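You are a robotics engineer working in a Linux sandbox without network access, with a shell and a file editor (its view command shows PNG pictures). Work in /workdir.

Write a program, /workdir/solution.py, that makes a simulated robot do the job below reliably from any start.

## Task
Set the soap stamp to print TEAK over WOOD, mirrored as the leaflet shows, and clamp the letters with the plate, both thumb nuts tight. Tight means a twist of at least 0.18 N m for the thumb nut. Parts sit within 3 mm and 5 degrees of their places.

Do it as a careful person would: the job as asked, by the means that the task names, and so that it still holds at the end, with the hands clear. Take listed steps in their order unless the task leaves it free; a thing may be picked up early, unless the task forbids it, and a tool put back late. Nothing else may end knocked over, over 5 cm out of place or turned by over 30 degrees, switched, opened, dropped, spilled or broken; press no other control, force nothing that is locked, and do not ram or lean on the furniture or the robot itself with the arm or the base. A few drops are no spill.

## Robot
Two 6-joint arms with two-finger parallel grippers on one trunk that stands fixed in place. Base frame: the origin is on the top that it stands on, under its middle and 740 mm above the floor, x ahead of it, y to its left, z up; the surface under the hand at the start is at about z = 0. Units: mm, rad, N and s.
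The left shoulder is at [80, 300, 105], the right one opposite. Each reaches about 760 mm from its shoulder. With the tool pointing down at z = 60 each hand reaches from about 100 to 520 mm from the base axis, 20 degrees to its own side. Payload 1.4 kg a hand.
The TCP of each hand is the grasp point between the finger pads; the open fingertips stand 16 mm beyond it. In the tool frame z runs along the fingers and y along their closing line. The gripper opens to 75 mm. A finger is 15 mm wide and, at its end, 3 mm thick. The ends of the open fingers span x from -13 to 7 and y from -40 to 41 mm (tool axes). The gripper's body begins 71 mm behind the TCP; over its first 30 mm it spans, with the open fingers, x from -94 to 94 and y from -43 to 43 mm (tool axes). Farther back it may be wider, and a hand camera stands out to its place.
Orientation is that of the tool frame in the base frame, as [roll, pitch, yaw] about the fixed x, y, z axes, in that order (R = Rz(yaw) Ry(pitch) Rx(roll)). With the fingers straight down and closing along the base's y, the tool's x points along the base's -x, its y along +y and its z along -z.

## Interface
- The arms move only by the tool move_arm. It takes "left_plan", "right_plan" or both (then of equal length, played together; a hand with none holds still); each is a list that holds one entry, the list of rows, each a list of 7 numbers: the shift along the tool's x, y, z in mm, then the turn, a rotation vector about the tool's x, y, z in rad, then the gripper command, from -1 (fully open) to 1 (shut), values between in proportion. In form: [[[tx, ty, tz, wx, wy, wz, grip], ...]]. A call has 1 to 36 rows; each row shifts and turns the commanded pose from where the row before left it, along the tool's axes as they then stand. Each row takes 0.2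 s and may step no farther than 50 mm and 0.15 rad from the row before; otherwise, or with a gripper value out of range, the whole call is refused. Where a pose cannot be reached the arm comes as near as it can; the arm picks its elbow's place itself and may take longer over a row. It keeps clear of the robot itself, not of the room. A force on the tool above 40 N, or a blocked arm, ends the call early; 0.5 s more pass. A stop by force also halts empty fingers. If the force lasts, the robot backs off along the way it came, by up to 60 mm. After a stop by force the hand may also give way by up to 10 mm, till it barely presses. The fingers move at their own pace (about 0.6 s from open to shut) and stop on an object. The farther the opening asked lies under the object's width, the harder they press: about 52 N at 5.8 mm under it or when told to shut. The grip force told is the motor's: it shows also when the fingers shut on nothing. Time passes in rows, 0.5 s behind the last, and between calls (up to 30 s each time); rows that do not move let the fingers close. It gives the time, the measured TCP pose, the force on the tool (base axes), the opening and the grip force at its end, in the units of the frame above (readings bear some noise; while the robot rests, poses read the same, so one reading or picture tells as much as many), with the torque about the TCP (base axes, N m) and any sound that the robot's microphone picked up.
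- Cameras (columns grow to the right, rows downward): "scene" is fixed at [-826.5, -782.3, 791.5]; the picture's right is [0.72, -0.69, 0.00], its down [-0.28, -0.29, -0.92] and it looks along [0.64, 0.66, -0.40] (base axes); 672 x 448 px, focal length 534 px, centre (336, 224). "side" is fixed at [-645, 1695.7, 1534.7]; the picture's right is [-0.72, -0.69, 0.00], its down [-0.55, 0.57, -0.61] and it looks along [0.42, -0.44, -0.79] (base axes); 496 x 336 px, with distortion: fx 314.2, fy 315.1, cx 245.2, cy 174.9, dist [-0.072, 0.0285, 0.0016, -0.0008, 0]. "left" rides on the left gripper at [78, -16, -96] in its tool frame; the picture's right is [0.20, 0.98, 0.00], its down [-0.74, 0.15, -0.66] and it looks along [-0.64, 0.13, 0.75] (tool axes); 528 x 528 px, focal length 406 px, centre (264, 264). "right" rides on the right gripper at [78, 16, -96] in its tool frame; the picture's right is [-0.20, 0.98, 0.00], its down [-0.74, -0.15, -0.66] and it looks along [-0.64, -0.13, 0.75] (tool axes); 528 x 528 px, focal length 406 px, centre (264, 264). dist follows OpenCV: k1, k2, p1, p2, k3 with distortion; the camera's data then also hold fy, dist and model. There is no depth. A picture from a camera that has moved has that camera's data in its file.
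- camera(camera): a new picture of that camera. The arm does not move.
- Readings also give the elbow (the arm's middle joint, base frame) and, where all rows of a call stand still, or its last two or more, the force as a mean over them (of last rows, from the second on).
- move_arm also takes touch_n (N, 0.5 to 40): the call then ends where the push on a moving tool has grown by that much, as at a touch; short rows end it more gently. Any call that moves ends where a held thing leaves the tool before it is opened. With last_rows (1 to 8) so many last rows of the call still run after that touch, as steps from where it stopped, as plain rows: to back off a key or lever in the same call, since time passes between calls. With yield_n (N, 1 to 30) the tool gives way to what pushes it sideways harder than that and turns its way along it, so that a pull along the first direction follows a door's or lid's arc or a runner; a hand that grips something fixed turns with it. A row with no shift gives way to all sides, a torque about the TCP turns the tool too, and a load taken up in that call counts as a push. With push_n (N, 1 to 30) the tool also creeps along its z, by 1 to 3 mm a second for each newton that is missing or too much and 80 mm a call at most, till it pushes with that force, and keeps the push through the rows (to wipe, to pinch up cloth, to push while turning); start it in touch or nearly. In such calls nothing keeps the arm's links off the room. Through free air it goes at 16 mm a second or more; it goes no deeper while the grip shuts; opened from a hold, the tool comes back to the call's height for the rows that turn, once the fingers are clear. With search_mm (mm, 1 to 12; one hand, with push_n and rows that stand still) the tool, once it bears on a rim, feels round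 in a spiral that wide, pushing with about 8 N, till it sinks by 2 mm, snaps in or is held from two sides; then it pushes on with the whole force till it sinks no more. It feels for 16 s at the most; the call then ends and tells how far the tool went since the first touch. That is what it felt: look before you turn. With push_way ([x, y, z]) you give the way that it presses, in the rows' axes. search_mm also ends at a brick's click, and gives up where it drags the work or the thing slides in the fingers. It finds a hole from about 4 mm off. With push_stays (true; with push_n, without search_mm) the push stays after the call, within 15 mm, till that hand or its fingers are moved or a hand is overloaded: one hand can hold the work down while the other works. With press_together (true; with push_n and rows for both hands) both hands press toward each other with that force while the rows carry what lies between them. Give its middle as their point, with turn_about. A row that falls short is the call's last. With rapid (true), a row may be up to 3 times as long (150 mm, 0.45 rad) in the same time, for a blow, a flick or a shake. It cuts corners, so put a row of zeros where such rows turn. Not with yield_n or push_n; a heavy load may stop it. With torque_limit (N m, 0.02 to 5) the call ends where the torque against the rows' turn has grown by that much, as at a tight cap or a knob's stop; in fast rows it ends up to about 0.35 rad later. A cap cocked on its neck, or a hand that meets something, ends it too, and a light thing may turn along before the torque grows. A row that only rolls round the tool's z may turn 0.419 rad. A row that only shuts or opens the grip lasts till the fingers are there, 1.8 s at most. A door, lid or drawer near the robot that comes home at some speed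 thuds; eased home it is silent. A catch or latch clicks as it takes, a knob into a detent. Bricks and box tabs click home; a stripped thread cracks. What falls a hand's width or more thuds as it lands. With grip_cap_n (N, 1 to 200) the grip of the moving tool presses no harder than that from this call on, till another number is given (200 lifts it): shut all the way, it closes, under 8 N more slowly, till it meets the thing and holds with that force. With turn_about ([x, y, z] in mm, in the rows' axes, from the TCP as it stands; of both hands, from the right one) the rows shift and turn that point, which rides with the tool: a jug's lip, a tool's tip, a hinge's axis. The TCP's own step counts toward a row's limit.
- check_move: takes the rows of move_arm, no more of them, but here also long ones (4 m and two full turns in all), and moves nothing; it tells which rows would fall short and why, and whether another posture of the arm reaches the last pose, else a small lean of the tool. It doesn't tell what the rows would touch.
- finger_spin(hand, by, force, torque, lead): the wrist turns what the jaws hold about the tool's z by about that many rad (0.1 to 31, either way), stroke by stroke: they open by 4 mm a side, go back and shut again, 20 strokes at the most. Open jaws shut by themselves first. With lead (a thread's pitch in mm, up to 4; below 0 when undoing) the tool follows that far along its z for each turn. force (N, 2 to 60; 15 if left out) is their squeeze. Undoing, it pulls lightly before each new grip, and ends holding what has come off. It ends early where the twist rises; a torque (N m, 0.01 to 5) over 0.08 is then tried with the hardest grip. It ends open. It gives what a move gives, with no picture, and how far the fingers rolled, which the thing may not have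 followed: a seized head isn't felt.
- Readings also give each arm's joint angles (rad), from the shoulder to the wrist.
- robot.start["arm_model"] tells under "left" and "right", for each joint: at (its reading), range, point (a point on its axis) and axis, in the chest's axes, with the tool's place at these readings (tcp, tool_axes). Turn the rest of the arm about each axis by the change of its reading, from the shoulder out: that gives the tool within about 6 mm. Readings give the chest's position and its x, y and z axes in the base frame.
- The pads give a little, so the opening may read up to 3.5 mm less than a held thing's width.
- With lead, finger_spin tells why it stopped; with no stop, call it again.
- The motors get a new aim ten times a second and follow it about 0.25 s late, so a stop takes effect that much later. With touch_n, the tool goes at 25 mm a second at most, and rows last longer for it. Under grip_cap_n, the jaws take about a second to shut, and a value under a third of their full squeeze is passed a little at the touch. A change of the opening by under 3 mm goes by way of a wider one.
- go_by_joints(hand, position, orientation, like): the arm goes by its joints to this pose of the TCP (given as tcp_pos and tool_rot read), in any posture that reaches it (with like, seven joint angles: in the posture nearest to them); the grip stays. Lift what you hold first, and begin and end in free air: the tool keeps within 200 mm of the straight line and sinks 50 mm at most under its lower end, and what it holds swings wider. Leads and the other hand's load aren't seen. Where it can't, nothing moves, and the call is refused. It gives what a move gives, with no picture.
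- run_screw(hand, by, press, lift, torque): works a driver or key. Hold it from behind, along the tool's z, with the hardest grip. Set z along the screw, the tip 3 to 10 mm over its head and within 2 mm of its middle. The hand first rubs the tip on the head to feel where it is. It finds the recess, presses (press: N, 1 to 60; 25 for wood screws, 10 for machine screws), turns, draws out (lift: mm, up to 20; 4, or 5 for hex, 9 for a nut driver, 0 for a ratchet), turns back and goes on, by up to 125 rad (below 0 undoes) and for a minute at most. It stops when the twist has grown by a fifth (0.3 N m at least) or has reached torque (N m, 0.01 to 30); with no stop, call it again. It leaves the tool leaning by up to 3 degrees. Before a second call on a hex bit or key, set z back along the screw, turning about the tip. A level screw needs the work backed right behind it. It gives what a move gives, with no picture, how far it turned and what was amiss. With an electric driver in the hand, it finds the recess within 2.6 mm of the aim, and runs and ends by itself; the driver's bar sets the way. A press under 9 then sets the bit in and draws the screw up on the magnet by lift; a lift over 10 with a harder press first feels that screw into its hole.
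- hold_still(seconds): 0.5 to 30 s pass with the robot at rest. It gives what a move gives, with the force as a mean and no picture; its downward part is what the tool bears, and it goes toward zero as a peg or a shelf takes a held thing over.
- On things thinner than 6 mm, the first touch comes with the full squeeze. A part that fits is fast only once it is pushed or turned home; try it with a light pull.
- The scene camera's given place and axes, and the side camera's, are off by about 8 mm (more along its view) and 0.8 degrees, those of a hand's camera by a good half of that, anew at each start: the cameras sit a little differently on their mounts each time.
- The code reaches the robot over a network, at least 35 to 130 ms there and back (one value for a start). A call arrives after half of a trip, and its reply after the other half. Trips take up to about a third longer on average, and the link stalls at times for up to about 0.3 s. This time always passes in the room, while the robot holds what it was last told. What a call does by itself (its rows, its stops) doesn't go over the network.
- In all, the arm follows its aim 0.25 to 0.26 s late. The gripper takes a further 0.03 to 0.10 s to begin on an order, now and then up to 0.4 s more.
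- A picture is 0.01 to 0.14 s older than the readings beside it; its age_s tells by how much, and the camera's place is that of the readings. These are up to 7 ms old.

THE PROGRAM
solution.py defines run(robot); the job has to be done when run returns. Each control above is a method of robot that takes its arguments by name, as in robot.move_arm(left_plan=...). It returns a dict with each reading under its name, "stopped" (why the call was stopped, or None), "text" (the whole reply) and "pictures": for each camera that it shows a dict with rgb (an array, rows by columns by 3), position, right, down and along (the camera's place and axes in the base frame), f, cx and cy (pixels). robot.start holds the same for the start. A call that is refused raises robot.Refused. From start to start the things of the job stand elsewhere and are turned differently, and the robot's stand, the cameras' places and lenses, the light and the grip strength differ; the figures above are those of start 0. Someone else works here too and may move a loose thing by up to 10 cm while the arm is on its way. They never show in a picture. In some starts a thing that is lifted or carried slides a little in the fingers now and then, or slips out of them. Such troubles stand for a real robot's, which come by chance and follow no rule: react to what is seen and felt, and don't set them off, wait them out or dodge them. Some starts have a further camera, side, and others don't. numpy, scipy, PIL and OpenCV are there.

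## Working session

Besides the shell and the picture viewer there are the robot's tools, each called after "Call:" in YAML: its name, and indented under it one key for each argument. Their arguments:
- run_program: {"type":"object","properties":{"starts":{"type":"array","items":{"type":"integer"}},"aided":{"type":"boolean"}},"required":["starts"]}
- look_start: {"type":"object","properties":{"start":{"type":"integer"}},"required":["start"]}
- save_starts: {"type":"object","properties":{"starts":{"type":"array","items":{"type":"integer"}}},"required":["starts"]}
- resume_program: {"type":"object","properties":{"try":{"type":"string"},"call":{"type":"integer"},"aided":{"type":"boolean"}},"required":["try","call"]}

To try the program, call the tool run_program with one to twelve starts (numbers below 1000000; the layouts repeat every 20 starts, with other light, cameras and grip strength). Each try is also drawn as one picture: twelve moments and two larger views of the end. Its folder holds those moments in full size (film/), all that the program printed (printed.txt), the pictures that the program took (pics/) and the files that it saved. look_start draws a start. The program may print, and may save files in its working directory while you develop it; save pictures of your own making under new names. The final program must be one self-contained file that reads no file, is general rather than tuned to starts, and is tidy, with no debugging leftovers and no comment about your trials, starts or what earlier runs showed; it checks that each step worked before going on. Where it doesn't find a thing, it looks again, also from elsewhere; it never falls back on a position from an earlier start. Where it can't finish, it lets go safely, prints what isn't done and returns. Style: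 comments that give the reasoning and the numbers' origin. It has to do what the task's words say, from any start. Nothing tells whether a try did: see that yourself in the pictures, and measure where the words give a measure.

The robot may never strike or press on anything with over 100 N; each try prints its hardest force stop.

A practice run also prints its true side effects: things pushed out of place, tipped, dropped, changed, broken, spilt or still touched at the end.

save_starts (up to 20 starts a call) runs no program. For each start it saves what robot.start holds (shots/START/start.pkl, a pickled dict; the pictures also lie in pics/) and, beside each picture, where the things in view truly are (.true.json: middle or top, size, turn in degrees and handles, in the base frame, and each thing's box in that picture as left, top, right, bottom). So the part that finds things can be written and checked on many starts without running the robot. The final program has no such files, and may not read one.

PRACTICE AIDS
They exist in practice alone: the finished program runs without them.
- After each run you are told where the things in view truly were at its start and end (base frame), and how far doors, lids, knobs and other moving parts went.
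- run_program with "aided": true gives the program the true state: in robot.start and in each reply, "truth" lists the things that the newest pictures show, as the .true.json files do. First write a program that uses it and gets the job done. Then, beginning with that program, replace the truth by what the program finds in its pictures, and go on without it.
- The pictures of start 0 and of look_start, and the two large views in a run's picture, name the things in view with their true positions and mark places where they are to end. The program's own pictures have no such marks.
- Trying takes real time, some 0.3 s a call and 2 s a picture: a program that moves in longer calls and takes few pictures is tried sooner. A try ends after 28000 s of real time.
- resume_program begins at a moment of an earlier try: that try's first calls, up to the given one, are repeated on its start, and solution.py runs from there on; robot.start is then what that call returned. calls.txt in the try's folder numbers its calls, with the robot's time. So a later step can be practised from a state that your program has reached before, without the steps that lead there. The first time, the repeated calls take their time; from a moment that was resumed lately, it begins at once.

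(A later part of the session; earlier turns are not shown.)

```bash
cd /workdir; cat src/i_job.py
```

```text
# ----------------------------------------------------------------------------------------------
# Getting to know the bench, and taking and carrying things
# ----------------------------------------------------------------------------------------------

class Failure(Exception):
    """The job can't be finished."""


class Worker:
    """Both arms with their cameras: what every step of the job has in common."""

    def __init__(self, robot):
        self.robot, self.bench = robot, Bench()
        self.arms = [Arm(robot, side, self.bench) for side in ("right", "left")]
        self.holder_views = []      # arm, joint readings and fit of each calibration picture

    def go(self, arm, tool):
        for other in self.arms:
            if other is not arm:
                other.park()
        arm.travel(tool)

    # Calibration

    def survey(self):
        """Looks round from near the arms' bases, as the tall leaflet may stand anywhere farther out."""
        shots = []
        for arm in self.arms:
            own = [arm.shoot()]
            for place in ((25, 240, 160), (50, 240, 160), (75, 240, 160), (65, 120, 140), (15, 120, 140),
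                          (-25, 240, 160), (-5, 240, 160)):
                arm.travel(arm.facing(*place))
                own.append(arm.shoot())
            arm.hand, arm.open_shot = fit_fingers(own).frame, own[0]
            for shot in own:
                arm.place_camera(shot)
            # The fingers are of a neutral dark grey.
            fingers = cv2.erode(own[0].finger_mask(), np.ones((9, 9), np.uint8)) > 0
            arm.white = np.median([shot.raw[fingers].mean(0) for shot in own], axis=0)
            for shot in own:
                shot.balance(arm.white)
            shots += [(arm, shot) for shot in own]
        score, holder = search_flat([shot for _, shot in shots], HOLDER, HOLDER_TOP, (350, 0), 350)[0]
        if score < 0.4:
            raise Failure("the holder is not to be seen")
        # The stamp faces the one who sets it.
        self.bench.set_holder(holder if holder[:2, 1] @ holder[:2, 3] > 0 else holder @ pose(rotation=turn(np.pi * Z)))
        for arm in self.arms[::-1]:
            shots += [(arm, shot) for shot in self.view_holder(arm)]
        plate = Thing(PLATE, self.bench.holder @ pose((0, RESTS_Y, RESTS_TOP - HOLDER_TOP)))
        self.bench.things.append(plate)
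        self.bench.search_anew()
        for arm, shot in shots:
            arm.place_camera(shot)
            self.bench.take_in(shot, shot.open_view())
        dbg("survey", self)  #DBG

    def view_holder(self, arm):
        """Calibrates an arm on pictures of the holder from five unlike poses."""
        shots, poses, good = [], [], 0
        while good < 5 and len(poses) < 9:
            _, tool = choose_view([arm], self.bench, self.bench.holder[:3, 3], earlier=poses, steepness=0.3)
            if tool is None:
                break
            poses.append(tool)
            self.go(arm, tool)
            shot = arm.shoot()
            shots.append(shot)
            guess = self.bench.holder
            if good < 2:
                guess = search_flat([shot], HOLDER, HOLDER_TOP, guess[:2, 3], 60)[0][1]
                guess = guess @ pose(rotation=turn(np.pi * Z * (guess[:3, 1] @ self.bench.holder[:3, 1] < 0)))
            fit = fit_shape(shot, HOLDER, shot.seen_from_here(guess), weights(10, 10, 15, 0.06, 0.06, 0.07), 25, restarts=12)
            dbg("fit", "calib", shot, HOLDER, fit)  #DBG
            if fit.share > 0.75 and fit.matched > 80:
                good += 1
                self.holder_views.append((arm, shot.joints, fit))
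                self.calibrate()
        if good < 2:
            raise Failure(f"the {arm.side} hand's camera does not make out the holder")
        return shots

    def calibrate(self):
        """Finds the joints' offsets and the holder's place that agree best with all its pictures."""
        spreads, usual = np.tile(ERROR_SPREADS, 2), np.tile(USUAL_ERRORS, 2)
        # Beside the fit's own error there is the play of the joints: 0.4 mm and 0.002 rad.
        play = np.diag(np.square([0.4] * 3 + [0.002] * 3))
        roots = [np.linalg.cholesky(np.linalg.inv(np.linalg.inv(fit.information + 1e-6 * np.eye(6)) + play)).T
                 for _, _, fit in self.holder_views]

        def misses(values):
            holder = lying_flat(*values[-3:-1], HOLDER_TOP, values[-1])
            errors = dict(zip(self.arms, values[:-3].reshape(2, -1)))
            return np.concatenate([(values[:-3] - usual) / spreads] + [
                root @ difference(fit.frame, arm.hand @ inverse(arm.tool_at(joints, errors[arm])) @ holder)
                for root, (arm, joints, fit) in zip(roots, self.holder_views)])

        start = np.r_[self.arms[0].errors, self.arms[1].errors, self.bench.holder[:2, 3], yaw_of(self.bench.holder)]
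        values = least_squares(misses, start, loss="soft_l1", f_scale=2, x_scale=np.r_[spreads, 10, 10, 0.04], max_nfev=25).x
        for arm, errors in zip(self.arms, values[:-3].reshape(2, -1)):
            arm.errors = errors
        self.bench.set_holder(lying_flat(*values[-3:-1], HOLDER_TOP, values[-1]))
        dbg("calib", self, misses(values))  #DBG

    # Looking

    def look(self, arm, target=None):
        """Takes a picture and brings the bench up to date. Returns whether it shows the target."""
        shot = arm.shoot()
        return self.bench.take_in(shot, self.view_past_load(arm, shot), target)

    @staticmethod
    def view_past_load(arm, shot):
        if arm.held is None:
            return shot.open_view()
        return shot.open_view([(shot.hand @ inverse(arm.grip), arm.held.shape)], 13)

    def face(self, point, earlier, **wishes):
        """Brings an open hand's camera before a point, and returns that arm, if any gets there.

        The pose is unlike the earlier ones, and is added to them.
        """
        for _ in range(3):
            arm, tool = choose_view(self.arms, self.bench, point, earlier=earlier[-4:], **wishes)
            if arm is None:
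                break
            earlier.append(tool)
            try:
                self.go(arm, tool)
            except Setback:
                continue
            if arm.width < FULL_OPENING - 5:
                arm.set_opening(FULL_OPENING)
            return arm
        earlier.append(np.eye(4))
        return None

    def look_at(self, thing):
        arm = self.face(thing.middle, thing.looks, normal=unit(thing.frame[:3, 2] + 0.3 * Z))
        return arm is not None and self.look(arm, thing)

    def search_further(self):
        """Looks at the nearest part of the bench that has not been searched. Returns whether there is any."""
        bench = self.bench
        cells = np.flatnonzero(~bench.searched)
        if len(cells):
            point = bench.cells[cells[np.linalg.norm(bench.cells[cells] - bench.last_loss, axis=1).argmin()]]
            arm = self.face(point, [], steepness=0.3, searching=True)
            if arm is not None:
                self.look(arm)
            # A part is at least as large as a cell, and the next search covers what this one skips.
            bench.searched |= np.linalg.norm(bench.cells - point, axis=1) < (35 if arm else 70)
        return len(cells) > 0

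    def seek(self, shape, letter=None):
        """A loose thing of that shape and letter. Reads doubtful letters, then searches the bench."""
        for _ in range(2):
            while True:
                things = self.bench.loose(shape)
                fitting = [thing for thing in things if thing.known and thing.letter == letter]
                if fitting:
                    return max(fitting, key=lambda thing: (-len(thing.bad_grips), thing.upright, thing.worth))
                doubtful = [thing for thing in things if not thing.known]
                unread = [thing for thing in doubtful if len(thing.looks) < 3]
                # A block that lies with its letter turned away is stood up to be read.
                lying = [thing for thing in doubtful if not thing.upright and thing.worth > 0.002]
                if unread:
                    self.look_at(max(unread, key=lambda t: (t.letter == letter, -len(t.looks), t.worth)))
                elif lying:
                    return lying[0]
                elif not self.search_further():
                    break
            self.bench.search_anew()
        raise Failure(f"no {letter or 'thumb nut'} is to be found")

    # Taking and setting down

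    def take(self, thing, arm, grip, letter=None):
        """Closes in on a thing, looking anew at each stage since it may be moved meanwhile, and lifts it."""
        opening = GRIPS[thing.shape].opening
        planned = thing.frame
        # Drawn back along its fingers, the hand has the thing in view however it is tilted.
        room, points = self.bench.obstacles(), hand_points(FULL_OPENING)
        lookouts = [planned @ grip @ pose(-back * Z) for back in (65, 50, 35)]
        lookouts = [tool for tool in lookouts if arm.margin(tool) > SAFE_MARGIN and crowding(room, points, tool, []) < 1]
        try:
            self.go(arm, (lookouts + [planned @ grip @ pose(-STRAIGHT * Z)])[0])
        except Setback:
            thing.bad_grips.append((arm.side, planned @ grip))
            raise
        for stage in range(4):
            if not self.look(arm, thing):
                thing.worth = 0.0
                if thing in self.bench.things:
                    thing.bad_grips.append((arm.side, planned @ grip))
                    if not self.look_at(thing) and len(thing.bad_grips) > 2 and thing in self.bench.things:
                        self.bench.things.remove(thing)
                raise Setback("it is not where it was")
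            change = difference(planned, thing.frame)
            dbg("take", thing, change)  #DBG
            if norm(change[:3]) > 25 or norm(change[3:]) > 0.3 or thing.known and thing.letter != letter:
                raise Setback("it lies otherwise than it seemed to")
            ready = drawn_back(thing.frame @ grip)
            if stage and norm(difference(arm.tool, ready)[:3]) < 5:
                break
            arm.order_opening(opening)
            arm.travel(ready, opening)
        goal = thing.frame @ grip
        if not np.isfinite(crowding(self.bench.obstacles(thing), hand_points(opening), goal, [], 0)):
            raise Setback("there is no room for the fingers")
        arm.glide(goal @ pose(-12 * Z), goal, pace=5)
        miss = difference(arm.tool, goal)
        if norm(miss[:3]) < 4:
            arm.set_opening(0)
        dbg("grip", arm, miss)  #DBG
        if not arm.closed_on(GRIPS[thing.shape].width):
            thing.bad_grips.append((arm.side, goal))
            self.let_go(arm, opening + 4)
            raise Setback("the fingers did not close on it")
        arm.held = thing
        arm.grip = arm.first_grip = inverse(thing.frame) @ arm.tool
        self.bench.things.remove(thing)
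        arm.lift(12)
        self.check_hold(arm, arm.shoot())

    def check_hold(self, arm, shot):
        """Measures how the thing lies in the fingers, since it may slide there or slip out."""
        shape = arm.held.shape
        guess = shot.hand @ inverse(arm.grip)
        view = shot.open_view([(shot.seen_from_here(thing.frame), shape) for thing in self.bench.all(shape)], 3)
        # The pads fix it along their closing line and against turning about any other line.
        to_tool = np.kron(np.eye(2), arm.grip[:3, :3].T)
        for loose, reach in ((1, 8), (5, 35)):
            trust = to_tool.T @ weights(1.5 * loose, 1.0, 1.0 * loose, 0.02, 0.03 * loose, 0.02) @ to_tool
            fit = fit_shape(shot, shape, guess, trust, reach, view, restarts=3 * loose)
            dbg("fit", "hold", shot, shape, fit, guess)  #DBG
            if fit.share > 0.4 and not arm.dropped:
                arm.grip = inverse(fit.frame) @ shot.hand
                return
        raise Setback("the thing is not seen in the fingers")

    def let_go(self, arm, opening):
        """Opens the fingers where they are and draws them back."""
        if arm.held is not None:
            arm.held.frame, arm.held.worth = arm.load, 0.002
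            self.bench.things.append(arm.held)
            arm.held = None
        arm.set_opening(opening)
        back = drawn_back(arm.tool)
        arm.glide(back if arm.margin(back) > 0 else shifted(arm.tool, 10 * Z))

    def set_down(self, arm, goal):
        """Sets what the hand holds on a free spot, chosen with the next grip in mind."""
        thing = arm.held
        for _ in range(4):
            planner = Planner(self.arms, self.bench, thing, goal)
            choice = planner.choose_spot([(arm, arm.grip, 0.0)])
            if choice is None:
                break
            tool = choice[2]
            self.go(arm, shifted(tool, 15 * Z))
            shot = arm.shoot()
            grip = arm.grip
            self.check_hold(arm, shot)
            self.bench.take_in(shot, self.view_past_load(arm, shot))
            free = crowding(self.bench.obstacles(), arm.outline(planner.grips.opening), shifted(tool, 8 * Z), [], 0)
            if norm(difference(grip, arm.grip)[3:]) < 0.1 and np.isfinite(free):
                # The arm gives about 0.6 mm for each newton, so it needs no stop on the force.
                corners = apply(tool @ inverse(arm.grip), thing.shape.corners)
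                tool = shifted(tool, (self.bench.ground_at(corners.mean(0)) - 4 - corners[:, 2].min()) * Z)
                arm.glide(shifted(tool, 12 * Z), tool, pace=3, pressing=True)
                dbg("down", arm, tool)  #DBG
                arm.glide(shifted(arm.tool, -0.5 * Z), pace=4, pressing=True)
                self.let_go(arm, planner.grips.opening + 4)
                if thing.frame[2, 2] > 0.9:     # from an edge of its sole it drops upright
                    thing.frame = lying_flat(*thing.frame[:2, 3], self.bench.ground_at(thing.middle), yaw_of(thing.frame))
                thing.looks, thing.bad_grips = [], []
                return
        raise Failure("there is no free spot to set a part down")

    def fetch(self, shape, goal, letter=None):
        """Returns an arm that holds such a thing in a grip that can bring it to the goal."""
        for _ in range(5):
            thing = self.seek(shape, letter)
            plan = Planner(self.arms, self.bench, thing, goal).choose_grip()
            dbg("plan", thing, plan)  #DBG
            if plan is None:
                self.look_at(thing)
                raise Setback("no hand can take it")
            arm, grip, direct = plan
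            self.take(thing, arm, grip, letter)
            if direct and thing.known:
                return arm
            self.set_down(arm, goal)
        raise Setback("it does not come to lie well in the hand")

    def persist(self, step, goal, *arguments):
        """Tries a step till it works. After a setback the hands are emptied, so that it can begin anew."""
        for _ in range(8):
            try:
                for arm in self.arms:
                    self.empty(arm, goal)
                return step(goal, *arguments)
            except Setback as setback:
                trouble = setback
                dbg("note", "SETBACK", setback)  #DBG
        raise Failure(trouble)

    def empty(self, arm, goal):
        if arm.dropped:
            arm.held = None
            self.bench.search_anew(arm.tool[:3, 3])
        if arm.held is not None:
            self.set_down(arm, goal)

    def withdraw(self):
        """Lets go of anything still held, low over what is under it, and brings the hands clear."""
        for arm in self.arms:
            with contextlib.suppress(Setback):
                if arm.held is not None and not arm.dropped:
                    lowest = apply(arm.load, arm.held.shape.corners)[:, 2].min()
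                    lower = shifted(arm.tool, (self.bench.ground_at(arm.tool[:3, 3]) - lowest - 2) * Z)
                    arm.send(arm.rows_through([forward(arm.side, arm.joints_for(lower))], 5), touch_n=6)
                    self.let_go(arm, arm.width + 12)
            try:
                arm.park()
            except Setback:
                arm.held = None
                arm.lift(60)
```

```bash
cd /workdir; cat src/j_steps.py; cat dev/hook.py
```

```text
# ----------------------------------------------------------------------------------------------
# The steps of the leaflet
# ----------------------------------------------------------------------------------------------

class Pocket:
    """A letter's place in the holder. All its frames are given in the holder's frame.

    The arms come to rest up to 1.5 mm off, but a pocket leaves 0.4 mm on each side of a foot. So
    a block goes in leaning: its lowest corner is put well inside the pocket, and slid into the
    pocket's corner. It leans away from the letters that are set, and by no more than lets the
    foot go all the way down.
    """

    LEAN = 7.5 * DEG
    # How far inside the corner is put: differently each time, as the same error would stop it again.
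    INSIDES = np.array([(3, 3.8, 0), (3, 3.8, 0), (4, 5.3, 0), (2, 2.5, 0), (4, 3, 0), (2.5, 5.3, 0), (3, 3.8, 0)])

    def __init__(self, letter, x, y):
        self.letter, self.seat = letter, pose((x, y, -POCKET_DEPTH))
        self.outwards = np.array([-1, np.sign(y), 0])
        self.corner = np.array([x, y, 0]) + self.outwards * np.r_[POCKET_SIZE, 0] / 2
        self.foot_corner = self.outwards * (BODY, FOOT, 0) / 2
        self.halves = [0, np.pi] if letter == "O" else [0]
        self.block = None

    def leaning(self, inside, height, lean=LEAN):
        """A block's frame with its lowest corner so far inside the pocket's corner, at that height."""
        return (pose(self.corner - inside * self.outwards + height * Z, turn(lean * np.cross(Z, self.outwards)))
                @ pose(-self.foot_corner))

    def shows_letter(self, shot, holder, view):
        """Whether the picture has the letter where it belongs; None if it can't tell.

        Seen from over 24 degrees aside, a block that has not sunk in shows its letter 3 mm off.
        There a letter matches by 0.55 at most, and in its right place by 0.7 or more.
        """
        frame = shot.seen_from_here(holder @ self.seat)
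        scores = read_letter(shot, frame, view)
        if not scores.any() or not np.cos(56 * DEG) < unit(inverse(frame)[:3, 3] - BODY_TOP * Z)[2] < np.cos(24 * DEG):
            return None
        dbg("note", "   letter", self.letter, scores[LETTERS.index(self.letter), 0], scores.max())  #DBG
        return bool(scores[LETTERS.index(self.letter), 0] > max(0.65, scores.max() - 0.04))


class Guesses:
    """How far a part must lie from where it was seen to belong (x, y, yaw), learnt from each try."""

    def __init__(self, *spreads):
        draws = np.random.default_rng(0).normal(size=(3000, 3)) * 1.8
        self.offsets, self.odds = draws * spreads, np.exp(-np.sqrt(1 + (draws ** 2).sum(1)) * 1.5)

    def learn(self, offset, play, passed):
        near = np.exp(-0.5 * (((self.offsets - offset) / play) ** 2).sum(1))
        self.odds *= 0.02 + near if passed else 1 - 0.85 * near

    @property
    def best(self):
        return self.offsets[self.odds.argmax()]


class Job(Worker):
    """Each step takes the goal of its part first, and raises Setback unless it has checked its work."""

    def __init__(self, robot):
        super().__init__(robot)
        self.pockets = [Pocket(*slot) for slot in SLOTS]

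    def see_holder(self, arm, shot):
        """The holder's frame as this picture has it, with the arm's present error in it; or None."""
        covering = [(shot.seen_from_here(thing.frame), thing.shape) for thing in self.bench.things]
        covering += [(shot.hand @ inverse(arm.grip), arm.held.shape)] if arm.held else []
        guess = shot.seen_from_here(self.bench.holder)
        fit = fit_shape(shot, HOLDER, guess, weights(2, 2, 2, 0.012, 0.012, 0.012), 14, shot.open_view(covering), restarts=6)
        dbg("fit", "holder", shot, HOLDER, fit, guess)  #DBG
        return shot.camera @ fit.frame if fit.share > 0.55 and fit.matched > 24 else None

    def hover(self, arm, goal):
        """Brings the part over its goal. Returns which of the goal's frames, and the holder as seen from there."""
        choice = goal.costs(arm, self.bench.obstacles(), arm.grip[None])[1][0]
        self.go(arm, goal.ways[-1](goal.frames[choice] @ arm.grip))
        shot = arm.shoot()
        self.check_hold(arm, shot)
        if arm.slid:
            raise Setback("it has slid too far in the fingers")
        holder = self.see_holder(arm, shot)
        return choice, self.bench.holder if holder is None else holder

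    def leave_in_place(self, arm, opening, frame):
        thing = arm.held
        arm.relax()
        self.let_go(arm, opening)
        thing.frame, thing.in_place = self.bench.holder @ frame, True
        return thing

    def views_of_holder(self, point, first=None):
        """Pictures of a place on the holder from unlike poses, each with the holder's frame in it."""
        poses = []
        for arm in [first] * (first is not None) + [None] * 4:
            arm = arm or self.face(apply(self.bench.holder, point), poses, steepness=0.4)
            if arm is not None:
                shot = arm.shoot()
                holder = self.see_holder(arm, shot)
                if holder is not None:
                    yield shot, holder

    # The letters

    def letter_goal(self, pocket):
        holder = self.bench.holder
        # The block comes down beside its pocket, on the side where no letter stands yet.
        ways = [moved_by(holder[:3, :3] @ (pocket.outwards * (-2.7, -3.8, 0) + 4 * Z)), moved_by(15 * Z - 5 * holder[:3, 0])]
        return Goal([spun(holder @ pocket.leaning(0, -5), half) for half in pocket.halves], ways, BODY + 7, 26 * DEG)

    def set_letter(self, goal, pocket):
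        if pocket.block is None:
            arm = self.fetch(BLOCK, goal, pocket.letter)
            for inside in pocket.INSIDES:
                choice, holder = self.hover(arm, goal)
                if self.insert(arm, pocket, holder, pocket.halves[choice], inside):
                    break
                arm.lift(12)
            else:
                raise Setback("it does not go into its pocket")
            pocket.block = self.leave_in_place(arm, goal.opening, pocket.seat)
            arm.lift(30)
            self.check_letters([pocket], arm)
        if pocket.block is None:
            raise Setback("it does not stand right in its pocket")

    def insert(self, arm, pocket, holder, half, inside):
        """Feels the block's foot into its pocket. Returns whether it has sunk in."""

        def tool(*place):
            return spun(holder @ pocket.leaning(*place), half) @ arm.grip

        def corner():
            return apply(inverse(holder) @ spun(arm.load, half), pocket.foot_corner)

        def tell(what):  #DBG
            dbg("note", "   ", what, (corner() - pocket.corner) * (-pocket.outwards + Z), "f", holder[:3, :3].T @ arm.force)  #DBG

        arm.glide(tool(inside, 4), pace=5)
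        tell("over")  #DBG
        # The sole meets the pocket's far rims when its corner is 2 mm deep.
        arm.glide(tool(inside, -6), pace=2.5, pressing=True)
        tell("touch")  #DBG
        touch = corner()[2]
        for beyond in (3.5, 5):
            # Pressed hard while it slides, the block would turn in the fingers.
            arm.glide(tool(inside / 2, touch - 0.2), tool(-beyond, touch - 1.2), pace=1.5, pressing=True)
            tell("slid")  #DBG
            arm.glide(tool(0.5 - beyond, touch - 4), tool(-1, touch - 9, pocket.LEAN / 3), pace=1.5, pressing=True)
            tell("down")  #DBG
            if corner()[2] < min(touch - 3.5, -4) or corner()[2] < -7:
                return True
            arm.glide(tool(inside / 2, touch + 0.5), pace=2, pressing=True)
        return False

    def check_letters(self, pockets, arm=None):
        """Looks till each letter is seen in its place. One that isn't counts as a loose block again."""
        doubts = {pocket: 0 for pocket in pockets}
        for shot, holder in self.views_of_holder(np.mean([pocket.seat[:3, 3] for pocket in pockets], 0) + 20 * Z, arm):
            for pocket in list(doubts):
                shown = pocket.shows_letter(shot, holder, shot.open_view())
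                doubts[pocket] += shown is False
                if shown:
                    del doubts[pocket]
            if all(count > 1 for count in doubts.values()):
                break
        for pocket in doubts:
            self.bench.things.remove(pocket.block)
            pocket.block = None
            self.bench.search_anew(apply(self.bench.holder, pocket.seat[:3, 3]))

    # The plate

    def plate_goal(self):
        # The fingertips stand 2.5 mm under the plate, and so meet the holder first.
        return Goal([spun(shifted(self.bench.holder, 5 * Z), half) for half in (0, np.pi)], [moved_by(35 * Z)],
                    PLATE_SIZE[1] + 8, 20 * DEG)

    def set_plate(self, goal):
        plate = self.seek(PLATE)
        plan = Planner(self.arms, self.bench, plate, goal).choose_grip()
        dbg("plan", plate, plan)  #DBG
        if plan is None:
            self.look_at(plate)
            raise Setback("no hand can take it")
        arm, grip, _ = plan
        # The plate will hide the holder. So the hand first looks at it from where it is to come back to.
        half = (0, np.pi)[arm.margin(np.array(goal.frames) @ grip).argmax()]
        self.go(arm, arm.tool_at(arm.raised(arm.joints_for(spun(self.bench.holder, half) @ grip), arm.outline(), 90)[-1]))
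        arm.set_opening(FULL_OPENING)
        holder = self.see_holder(arm, arm.shoot())
        holder = spun(self.bench.holder if holder is None else holder, half)
        self.take(plate, arm, grip)
        self.go(arm, shifted(holder, 36 * Z) @ arm.grip)
        self.feel_down(arm, lying_flat(*holder[:3, 3], yaw_of(holder)))
        self.leave_in_place(arm, goal.opening, pose(PLATE_SEAT * Z))
        arm.lift(40)
        for shot, holder in self.views_of_holder(np.zeros(3), arm):
            seat = shot.seen_from_here(shifted(holder, PLATE_SEAT * Z))
            view = shot.open_view([(shot.seen_from_here(thing.frame), BLOCK) for thing in self.bench.all(BLOCK)])
            fit = fit_shape(shot, PLATE, seat, weights(1, 1, 4, 0.03, 0.03, 0.01), 8, view, restarts=4)
            dbg("fit", "seated", shot, PLATE, fit, seat)  #DBG
            # Caught on a stud or on the letters, an end of it would be 14 mm higher.
            if fit.share > 0.55 and np.abs(apply(inverse(seat) @ fit.frame, PLATE.corners) - PLATE.corners).max() < 3.5:
                return
        plate.in_place = False
        raise Setback("it does not lie flat on the letters' feet")

    def feel_down(self, arm, holder):
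        """Lowers the plate over the letters and then the studs, by steps of 3 mm: about 6 N at most.

        Where it doesn't sink, it is lifted a little and tried at the likeliest place that is left.
        """
        guesses, passed, offset = Guesses(0.8, 0.8, 0.25 * DEG), False, np.zeros(3)
        over_letters, over_studs = np.array([1.2, 0.65, 0.8 * DEG]), np.array([0.55, 0.55, 0.35 * DEG])

        def measure():
            there = inverse(holder) @ arm.load
            return np.r_[there[:2, 3], yaw_of(there)], there[2, 3] + abs(there[2, 0]) * STUD_X

        def tool(offset, height):
            return holder @ lying_flat(*offset[:2], height, offset[2]) @ arm.grip

        self.check_hold(arm, arm.shoot())
        arm.glide(tool(offset, 29.5), pace=3)
        for _ in range(60):
            _, before = measure()
            arm.glide(tool(offset, apply(inverse(holder), arm.load[:3, 3])[2] - 3), pace=2, pressing=True)
            if before < STUD_TOP + 3:       # where only one end bears, the plate tips in the fingers
                self.check_hold(arm, arm.shoot())
            at, height = measure()
            dbg("note", "   feel", at * (1, 1, 1 / DEG), height, "f", holder[:3, :3].T @ arm.force)  #DBG
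            if height < 8:
                arm.glide(tool(at, 2), pace=2, pressing=True)
                return
            if not passed and height < 21:
                passed = True
                guesses.learn(at, over_letters, True)
                offset = guesses.best
            if before - height < 1.2:
                guesses.learn(at, over_studs if passed else over_letters, False)
                offset = guesses.best
                arm.glide(tool(at, height + 1.8), tool(offset, height + 1.8), tool(offset, height + 0.8), pace=2, pressing=True)
        arm.glide(tool(at, 36), pace=3)
        raise Setback("it does not go down over the letters and studs")

    # The thumb nuts

    def nut_goal(self, side):
        top = self.bench.holder @ pose((side * STUD_X, 0, STUD_TOP))
        # Only from beyond the holder's end does the camera see that end past the plate.
        return Goal([spun(top, flat * FLAT) for flat in range(12)], [moved_by(22 * Z)], NUT_OPENING, 4 * DEG,
                    camera_side=side * self.bench.holder[:3, 0])

    def set_nut(self, goal, side):
        arm = self.fetch(NUT, goal)
        for spread in (0.6, 0.9, 1.3):
            choice, holder = self.hover(arm, goal)
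            top = lying_flat(*apply(holder, (side * STUD_X, 0, STUD_TOP)), yaw_of(goal.frames[choice]))
            if self.find_stud(arm, top, Guesses(spread, spread, 0)):
                break
            arm.lift(10)
        else:
            raise Setback("it does not find the stud")
        turned = self.wind(arm, NUT_TURNS * 1.5)
        # Tight over 2.5 mm too early, it is cocked on the thread; never tight, it has not taken hold.
        if not NUT_TURNS - 5 * np.pi < turned < NUT_TURNS * 1.5:
            self.wind(arm, -min(turned, NUT_TURNS) - np.pi)
            arm.lift(12)
            raise Setback("it does not run down the thread")
        self.leave_in_place(arm, NUT_OPENING, pose((side * STUD_X, 0, PLATE_SEAT + PLATE_SIZE[2])))

    @staticmethod
    def find_stud(arm, top, guesses):
        """Taps the nut on the stud's end till it sinks on, which is by 2 mm. Dragged, it would turn in the fingers."""

        def tap(offset, depth):
            here = apply(inverse(top), arm.load[:3, 3])
            clear = max(here[2], depth + 6)
            arm.glide(*[top @ pose(point) @ arm.grip for point in ((*here[:2], clear), (*offset, clear))], pace=3)
            arm.glide(top @ pose((*offset, depth)) @ arm.grip, pace=2, pressing=True)
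            return apply(inverse(top), arm.load[:3, 3])

        # Well off the middle the collar surely lands on the stud, which tells the height of its end.
        touches = [tap((4.5, 0), -4.5)[2]]
        for _ in range(22):
            at = tap(guesses.best[:2], max(touches[-3:]) - 3.6)
            dbg("note", "   stud", touches[-1], at, "f", arm.force)  #DBG
            if at[2] < np.median(touches[-3:]) - 1.25:
                return True
            touches.append(at[2])
            guesses.learn(np.r_[at[:2], 0], np.array([0.5, 0.5, 1]), False)
        return False

    def wind(self, arm, angle):
        """Turns the nut stroke by stroke, by that angle (clockwise) or till it is tight. Returns how far."""
        axis, start, sense = arm.load[:3, 3], arm.tool, np.sign(angle)

        def tool(spin, sink=0.0):
            return pose(axis - sink * Z, turn(-sense * spin * Z)) @ pose(-axis) @ start

        def stroke(end, pressed, pace, torque):
            sink = sense * min(turned, NUT_TURNS) * THREAD / (2 * np.pi) + pressed
            spins = np.linspace(at, end, 2 + int(abs(end - at) / 0.1))[1:]
            return arm.glide(*[tool(spin, sink) for spin in spins], pace=pace, pressing=True, torque_limit=torque)

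        # A stroke goes as far round as the wrist gets, and ends where the fingers will meet two flats again.
        room, points = self.bench.obstacles(), hand_points(NUT_OPENING)
        first, last = (way * FLAT * len(list(itertools.takewhile(
            lambda there: np.isfinite(strain(arm, there, []) + crowding(room, points, there, [], 0)),
            [tool(way * flats * FLAT) for flats in range(1, 8)]))) for way in (-1, 1))
        at, turned = 0.0, 0.0
        for _ in range(80):
            if at > last - 0.05:
                arm.set_opening(NUT_OPENING)
                stroke(first, 0, 42, 2)
                arm.set_opening(0)
                at = first
                if not arm.closed_on(NUT_WIDTH):
                    arm.held = None
                    self.let_go(arm, NUT_OPENING)
                    self.bench.search_anew(axis)
                    raise Setback("the nut has fallen off the stud")
            # Till the thread has taken hold, the nut is pressed down. The hand stops a quarter of a
            # second late, so the last turn is made slowly.
            slow = sense > 0 and turned > NUT_TURNS - 0.9
            end = last if slow or sense < 0 else min(last, at + NUT_TURNS - 0.6 - turned)
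            stopped = stroke(end, 2 * (sense > 0 and turned < 5), 18 if slow else 42, TIGHT if sense > 0 else 1.5)
            tight = stopped and sense > 0 and self.stands_twist(arm)
            now = min(np.linspace(at, end, 300), key=lambda spin: norm(difference(tool(spin), arm.tool)[3:]))
            at, turned = now, turned + now - at
            dbg("note", "   stroke", turned, stopped, arm.width, arm.torque)  #DBG
            if tight or turned > abs(angle):
                return turned
        raise Failure("a thumb nut does not turn")

    @staticmethod
    def stands_twist(arm):
        """Whether the nut holds the wrist back by 2 degrees, which takes 0.24 N m. Turning freely it trails by under 1."""
        arm.aim = arm.reading       # after a stop on the torque, that is the command
        arm.send([[0, 0, 0, 0, 0, DEG, arm.order]] * 4 + [[0] * 6 + [arm.order]] * 2, pressing=True)
        dbg("note", "   twist", difference(arm.reading, arm.aim) * (1, 1, 1, 57.3, 57.3, 57.3), arm.torque, arm.force, arm.width)  #DBG
        return difference(arm.reading, arm.aim)[5] > 2 * DEG

    # The whole

    def steps(self):
        """Yields what is to be done next, as its name, method, goal and further arguments."""
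        for _ in range(3):
            for pocket in self.pockets:
                if pocket.block is None:
                    yield f"letter {pocket.letter}", self.set_letter, self.letter_goal(pocket), pocket
            dbg("state", self, "letters")  #DBG
            self.check_letters(self.pockets)
            if all(pocket.block for pocket in self.pockets):
                break
        else:
            raise Failure("the letters do not stay in their pockets")
        yield "plate", self.set_plate, self.plate_goal()
        dbg("state", self, "plate")  #DBG
        for side in (-1, 1):
            yield "thumb nut", self.set_nut, self.nut_goal(side), side


def run(robot):
    job = Job(robot)
    undone = [f"letter {letter}" for letter, _, _ in SLOTS] + ["plate", "thumb nut", "thumb nut"]
    try:
        job.survey()
        dbg("state", job, "survey")  #DBG
        for name, *step in job.steps():
            job.persist(*step)
            if name in undone:
                undone.remove(name)
    except (Failure, Setback) as trouble:
        print(f"Stopped, as {trouble}. Not done: {', '.join(undone)}.")
    job.withdraw()
# ---- development hook (never in the final program) ----
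import pickle,time,sys,traceback,os
np.set_printoptions(precision=2,suppress=True,linewidth=200)
_L=dict(calls=0,pics=0,t=0,truth={},n=0,t0=time.time());_out=None;MAXPICS=330
def P(*a):
    print('[c%d p%d t%.0f]'%(_L['calls'],_L['pics'],_L['t']),*[round(x,2) if isinstance(x,float) else x for x in a],file=_out,flush=True)
class Spy:
    def __init__(s,r): s.r=r;s.start=r.start;s.Refused=r.Refused;s.see(r.start)
    def see(s,o):
        _L['t']=o.get('time',_L['t'])
        if o.get('truth'):
            names={t['name'] for t in o['truth']}
            for t in o['truth']:
                k=[k for k,v in _L['truth'].items() if v['name']==t['name'] and (t['name'] not in('thumb nut','letter o block') or norm(np.subtract(v['centre'],t['centre']))<20)]
                _L['truth'][k[0] if k else len(_L['truth'])]=t
    def __getattr__(s,n):
        def f(**k):
            if _L['pics']>MAXPICS: raise SystemExit('budget')
            o=getattr(s.r,n)(**k);_L['calls']+=1;_L['pics']+=len(o.get('pictures') or {});s.see(o)
            extra=[l for l in o['text'].split('\n') if not l.startswith(('time:','left_','right_','chest')) and l.strip() and 'joints allow' not in l]
            extra=[l for l in extra if 'changed by as much' not in l];st=o.get('stopped');st=None if st and 'changed by as much' in st else st
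            if n!='camera' and (st or extra): P(n,'stop:',st,'|',' / '.join(extra)[:420])
            return o
        return f
def _gauge():
    h=[t for t in _L['truth'].values() if t['name']=='type holder']
    if not h or 'bench' not in _L: return np.eye(4)
    return lying_flat(*h[0]['centre'][:2],HOLDER_TOP,h[0]['yaw']*DEG)@inverse(_L['bench'].holder)
def _near(thing):
    key='block' if thing.shape is BLOCK else 'nut' if thing.shape is NUT else 'plate'
    c=[t for t in _L['truth'].values() if key in t['name']]
    if not c: return ''
    m=apply(_gauge(),thing.middle)
    t=min(c,key=lambda t:norm(m-t['centre']));return f"| true {t['name'][6:9]} d={np.round(m-t['centre'],1)} yaw {t['yaw']} tilt {t['tilt']}"
_SH={'brass':BLOCK,'red':NUT,'steel':PLATE}
def _save(j,tag):
    def th(t): return {**t.__dict__,'shape':t.shape.colour}
    S=dict(arms=[{**{k:v for k,v in a.__dict__.items() if k not in('robot','bench')},'open_shot':a.open_shot.__dict__,'held':a.held and th(a.held)} for a in j.arms],
           bench={**j.bench.__dict__,'things':[th(t) for t in j.bench.things]},truth=_L['truth'])
    pickle.dump(S,open(f'state_{tag}.pkl','wb'));P('STATE',tag,'at call',_L['calls'])
def _load(robot,path):
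    S=pickle.load(open(path,'rb'));j=Job(robot)
    def th(d):
        t=Thing(_SH[d['shape']],d['frame']);t.__dict__.update({**d,'shape':t.shape});return t
    j.bench.__dict__.update({**S['bench'],'things':[th(d) for d in S['bench']['things']]});j.bench.set_holder(j.bench.holder)
    for a,d in zip(j.arms,S['arms']):
        s=Shot.__new__(Shot);s.__dict__.update(d['open_shot']);a.__dict__.update({**d,'open_shot':s,'held':d['held'] and th(d['held'])})
    _L['bench']=j.bench;_L['truth']=S['truth'];return j
def _th(t): return f"{t.shape.colour} {t.letter} {t.lead:.2f} w{t.worth*1e3:.1f} {t.middle.round()} yaw {yaw_of(t.frame)/DEG:.0f} tilt {np.arccos(np.clip(t.frame[2,2],-1,1))/DEG:.0f} {_near(t)}"
def _draw(tag,shot,shape,frame,text):
    k=2;im=cv2.resize(np.clip(shot.rgb[:,:,::-1],0,255).astype('u1'),None,fx=k,fy=k,interpolation=cv2.INTER_CUBIC)
    m=match_edges(shot,shape,frame,shot.blank()==0,2,True)
    if m is not None:
        u=shot.project(frame,m[0]);res=((m[1]-u)*m[2]).sum(1)
        for p,e in zip(u,res): cv2.circle(im,tuple(np.round(((p+.5)*k-.5)*16).astype(int)),18,(0,255,0) if abs(e)<.9 else (0,0,255),-1,cv2.LINE_AA,4)
    im=im[::-1,::-1].copy();cv2.putText(im,f"p{_L['pics']} {tag} {text}",(4,30),0,1,(0,255,255),2)
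    _L['n']+=1;cv2.imwrite(f"o{_L['pics']:03d}_{tag}.jpg",im,[cv2.IMWRITE_JPEG_QUALITY,80])
def dbg(what,*a):
    if what=='note': P(*a)
    elif what=='fit':
        tag,shot,shape,fit=a[:4];d=difference(a[4],fit.frame) if len(a)>4 else np.zeros(6)
        P('  fit',tag,'%.2f'%fit.share,fit.matched,d[:3],d[3:]/DEG);_draw(tag,shot,shape,fit.frame,'%.2f'%fit.share)
    elif what=='calib':
        j,m=a
        if len(j.holder_views)%10==0: P('calib rms %.2f'%np.sqrt((m**2).mean()),j.bench.holder[:2,3],yaw_of(j.bench.holder)/DEG,*[np.r_[x.errors[:6]/DEG,x.errors[12:15],x.errors[15:]/DEG].round(1) for x in j.arms]);_L['bench']=j.bench
    elif what=='state': _save(*a)
    elif what=='survey':
        for t in a[0].bench.things: P(' ',_th(t))
    elif what=='plan':
        t,p=a;P('PLAN',_th(t))
        if p: T=t.frame@p[1];P('    ',p[0].side,'direct' if p[2] else 'relay','grip',p[1][:3,3].round(1),'z',p[1][:3,2].round(2),'joints',(p[0].joints_for(T)/DEG).round(),'cpu %.0f'%time.process_time())
    elif what=='take': P('  take',a[0].letter,'%.2f w%.1f'%(a[0].lead,a[0].worth*1e3),a[1][:3],a[1][3:]/DEG,_near(a[0]))
    elif what=='lag':
        arm,lag,r=a;_LAG.append((_L['calls'],arm.side,arm.aim.copy(),lag,bool(r['stopped']),arm.held is not None,arm.force.copy()))
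        if norm(lag[:3])>6: P('  LAG',arm.side,arm.aim[:3,:3]@lag[:3],lag[3:]/DEG,arm.force)
    elif what=='grip': P('  grip w',a[0].width,'miss',a[1][:3],a[1][3:]/DEG,'f',a[0].force)
    elif what=='down': P('  down at',a[1][:3,3].round(),'dz',a[0].tool[2,3]-a[1][2,3],'f',a[0].force)
_run=run;_LAG=[];_META=[]
_shoot=Arm.shoot
def _sh(s):
    o=_shoot(s);_META.append(dict(call=_L['calls'],pic=_L['pics'],side=s.side,opening=o.opening,camera=o.camera,hand=s.hand,white=s.white,holder=s.bench.holder,grip=s.grip if s.held else None,held=s.held and s.held.shape.colour,
        things=[(t.shape.colour,t.frame,t.letter,t.in_place) for t in s.bench.things],truth=list(_L['truth'].values())));return o
Arm.shoot=_sh
def run(robot):
    global _out
    _out=open('log.txt','w')
    try: _run(Spy(robot))
    except BaseException: P(traceback.format_exc());print(traceback.format_exc().strip().split(chr(10))[-1][:150])
    pickle.dump((_LAG,_META),open('meta.pkl','wb'))
    P('END real %.0f cpu %.0f'%(time.time()-_L['t0'],time.process_time()))
```

```bash
cd /workdir; for s in 23 30; do echo == $s; cut -c1-260 runs/017_start$s/log.txt | tail -25; done; cat dev/lib.py; cat dev/ed.py; ls runs/017_start23
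```

```text
== 23
[c33 p17 t46]   fit calib 1.00 204 [0. 0. 0.] [0. 0. 0.]
[c35 p18 t50]   fit calib 0.98 262 [0. 0. 0.] [0. 0. 0.]
[c37 p19 t55]   fit calib 0.97 192 [0. 0. 0.] [0. 0. 0.]
[c39 p20 t58]   fit calib 0.97 189 [0. 0. 0.] [0. 0. 0.]
[c41 p21 t63]   fit calib 0.97 195 [0. 0. 0.] [0. 0. 0.]
[c42 p21 t65] END real 73 cpu 3
== 30
[c27 p14 t37] move_arm stop: None | the left forearm leant on something, up to 17 N
[c27 p14 t37]   LAG left [-7.68 -6.06  4.97] [-0.39  1.33  0.63] [-2.4 -5.9 -0.1]
[c29 p15 t40] move_arm stop: None | the left forearm leant on something, up to 16 N
[c33 p17 t47]   fit calib 0.97 220 [0. 0. 0.] [0. 0. 0.]
[c35 p18 t54]   fit calib 0.96 201 [0. 0. 0.] [0. 0. 0.]
[c37 p19 t58]   fit calib 0.98 195 [0. 0. 0.] [0. 0. 0.]
[c39 p20 t62]   fit calib 0.88 235 [0. 0. 0.] [0. 0. 0.]
[c41 p21 t66]   fit calib 0.98 195 [0. 0. 0.] [0. 0. 0.]
[c42 p21 t69] END real 79 cpu 3
import glob,pickle,time,sys
for _f in sorted(glob.glob('/workdir/src/[a-z]_*.py')): exec(compile(open(_f).read(),_f,'exec'))
np.set_printoptions(precision=2,suppress=True,linewidth=170)
def big(shot,k=2): return cv2.resize(np.clip(shot.rgb[:,:,::-1],0,255).astype('u1'),None,fx=k,fy=k,interpolation=cv2.INTER_CUBIC)
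def overlay(im,shot,shape,frame,k=2,view=None,r=14):
    m=match_edges(shot,shape,frame,shot.open_view() if view is None else view,2,True)
    if m is None: return im
    u=shot.project(frame,m[0]);res=((m[1]-u)*m[2]).sum(1)
    for p,e in zip(u,res): cv2.circle(im,tuple(np.round(((p+.5)*k-.5)*16).astype(int)),r,(0,255,0) if abs(e)<.9 else (0,0,255),-1,cv2.LINE_AA,4)
    return im
def cropat(im,u,h,k): return cv2.getRectSubPix(im,(h*k,h*k),(float((u[0]+.5)*k),float((u[1]+.5)*k)))[::-1,::-1].copy()
def mont(ims,cols,path='/workdir/pics/m.png'):
    h,w=ims[0].shape[:2];M=np.zeros((-(-len(ims)//cols)*h,cols*w,3),'u1')
    for k,i in enumerate(ims): M[k//cols*h:k//cols*h+h,k%cols*w:k%cols*w+w]=i if i.ndim==3 else i[...,None]
    cv2.imwrite(path,M)
def label(im,t): cv2.putText(im,t,(2,12),0,.4,(0,255,255),1);return im
import json
from PIL import Image
def load_run(run):
    LAG,META=pickle.load(open(f'/workdir/runs/{run}/meta.pkl','rb'))
    for m in META: m['run']=run
    return META
def load_shot(m,final=None):
    P=sorted([p for p in glob.glob(f"/workdir/runs/{m['run']}/pics/*.png") if not p.split('/')[-1].startswith('000')],key=lambda p:int(p.split('/')[-1].split('_')[0]))
    f=P[m['pic']-1];c=json.load(open(f[:-3]+'json'));c['rgb']=np.array(Image.open(f).convert('RGB'))
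    k=final or m
    s=Shot(c,m['side'],m['opening'],k['white']);s.hand=k['hand'];s.camera=m['camera'];s.joints=backward(s.side,s.reading@inverse(MOUNT[s.side]));return s
def sub(path,old,new,count=1):
    s=open(path).read();assert old in s,(path,old[:60]);open(path,'w').write(s.replace(old,new,count))
def between(path,a,b,new):
    s=open(path).read();i=s.index(a);j=s.index(b,i) if b else len(s);open(path,'w').write(s[:i]+new+s[j:])
calls.txt
film
film.png
log.txt
meta.pkl
o017_calib.jpg
o018_calib.jpg
o019_calib.jpg
o020_calib.jpg
o021_calib.jpg
pics
printed.txt
solution.py
```

```bash
cd /workdir; for s in 20 29 31 22 24 28; do echo == $s; grep -n "stop:" runs/017_start$s/log.txt | cut -c1-300 | head -12; done
```

```text
== 20
52:[c250 p106 t629] move_arm stop: None | left hand out of reach, approached as far as the arm can: row 11 (row 11: the arm would meet the robot's body; short by 5.0 mm and 0.0 rad)
54:[c251 p106 t631] move_arm stop: None | left hand out of reach, approached as far as the arm can: row 3 (row 3: the arm would meet the robot's body; short by 1.0 mm and 0.052 rad)
56:[c252 p106 t632] move_arm stop: None | left hand out of reach, approached as far as the arm can: row 3 (row 3: the arm would meet the robot's body; short by 4.0 mm and 0.052 rad)
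== 29
29:[c56 p27 t115] move_arm stop: None | right hand out of reach, approached as far as the arm can: row 3 (row 3: the arm would meet the robot's body; short by 10.0 mm and 0.017 rad)
== 31
238:[c401 p123 t862] move_arm stop: None | left hand out of reach, approached as far as the arm can: row 9 (row 9: the arm would meet the robot's body; short by 5.0 mm and 0.035 rad)
== 22
== 24
== 28
```

```bash
cd /workdir; cat runs/017_start23/printed.txt | head -5; tail -5 runs/017_start23/calls.txt | cut -c1-300; sed -n 24,31p runs/017_start30/calls.txt | cut -c1-200; cat dev/ov.py | head -30
```

```text
Stopped, as there is no free way. Not done: letter T, letter E, letter A, letter K, letter W, letter O, letter O, letter D, plate, thumb nut, thumb nut.
38 58.2 s move_arm
39 58.3 s camera
40 62.9 s move_arm
41 62.9 s camera
42 65.3 s move_arm
24 30.8 s camera
25 34.0 s move_arm
26 34.1 s camera
27 37.1 s move_arm
28 37.2 s camera
29 39.6 s move_arm
30 39.6 s camera
31 42.7 s move_arm
import sys,glob,cv2,numpy as np
# ov.py run  n[:tag] ... [crop=x0,y0,x1,y1] [w=400] [cols=4]
run=sys.argv[1];o=dict(a.split('=') for a in sys.argv[2:] if '=' in a);ims=[]
x0,y0,x1,y1=map(int,o.get('crop','0,0,1056,1056').split(','));w=int(o.get('w',400));cols=int(o.get('cols',4))
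for a in sys.argv[2:]:
    if '=' in a: continue
    n,_,tag=a.partition(':');fs=sorted(glob.glob(f'/workdir/runs/{run}/o{int(n):03d}_{tag or "*"}.jpg'))
    for f in fs or [None]:
        if f: im=cv2.imread(f)
        else:
            P=sorted(glob.glob(f'/workdir/runs/{run}/pics/*.png'),key=lambda p:int(p.split('/')[-1].split('_')[0]));P=[p for p in P if not p.split('/')[-1].startswith('000')]
            im=cv2.resize(cv2.imread(P[int(n)-1]),(1056,1056),interpolation=cv2.INTER_CUBIC)[::-1,::-1]
        im=np.clip(255*(im/255.)**float(o.get('g',1)),0,255).astype('u1')
        im=cv2.resize(im[y0:y1,x0:x1],(w,w*(y1-y0)//(x1-x0)),interpolation=cv2.INTER_AREA);cv2.putText(im,f.split('/')[-1][:-4] if f else n,(2,14),0,.5,(0,255,255),1);ims.append(im)
h=ims[0].shape[0];cols=min(cols,len(ims));M=np.zeros((-(-len(ims)//cols)*h,cols*w,3),'u1')
for k,i in enumerate(ims): M[k//cols*h:k//cols*h+h,k%cols*w:k%cols*w+w]=i
cv2.imwrite('/workdir/pics/m.png',M)
```

View /workdir/runs/017_start30/film.png

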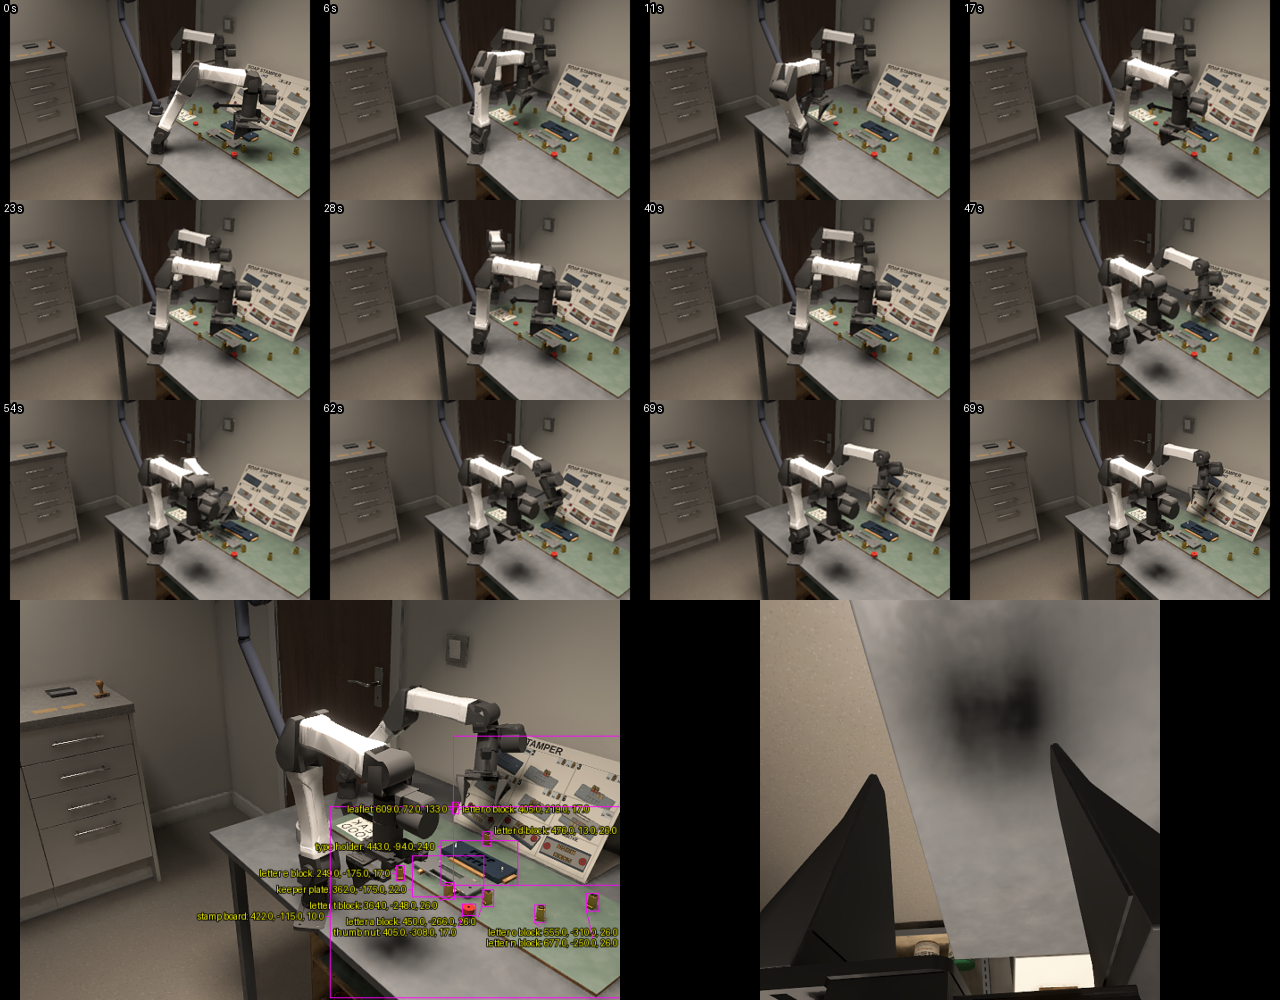

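```bash
cd /workdir; ls runs/017_start30/pics | head -8; ls shots/10/pics; python3 dev/ov.py 017_start30 9 13 14 15 16 w=320 cols=5; python3 - <<'E'
import cv2,numpy as np,glob
m=cv2.imread('/workdir/pics/m.png')
f=glob.glob('/workdir/runs/017_start30/film/*');f.sort();print(f)
a=cv2.imread(f[5]);b=cv2.imread(f[6]);print(a.shape)
c=np.hstack([a,b]);c=cv2.resize(c,(1600,c.shape[0]*1600//c.shape[1]))
cv2.imwrite('/workdir/pics/m.png',np.vstack([m,c]))
E
```

```text
000_left.json
000_left.png
000_right.json
000_right.png
000_scene.json
000_scene.png
000_side.json
000_side.png
000_left.json
000_left.png
000_left.true.json
000_right.json
000_right.png
000_right.true.json
000_scene.json
000_scene.png
000_scene.true.json
000_side.json
000_side.png
000_side.true.json
['/workdir/runs/017_start30/film/00_0s.png', '/workdir/runs/017_start30/film/01_6s.png', '/workdir/runs/017_start30/film/02_11s.png', '/workdir/runs/017_start30/film/03_17s.png', '/workdir/runs/017_start30/film/04_23s.png', '/workdir/runs/017_start30/film/05_28s.png', '/workdir/runs/017_start30/film/06_40s.png', '/workdir/runs/017_start30/film/07_47s.png', '/workdir/runs/017_start30/film/08_54s.png', '/workdir/runs/017_start30/film/09_62s.png', '/workdir/runs/017_start30/film/10_69s.png', '/workdir/runs/017_start30/film/11_69s.png']
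(400, 640, 3)
```

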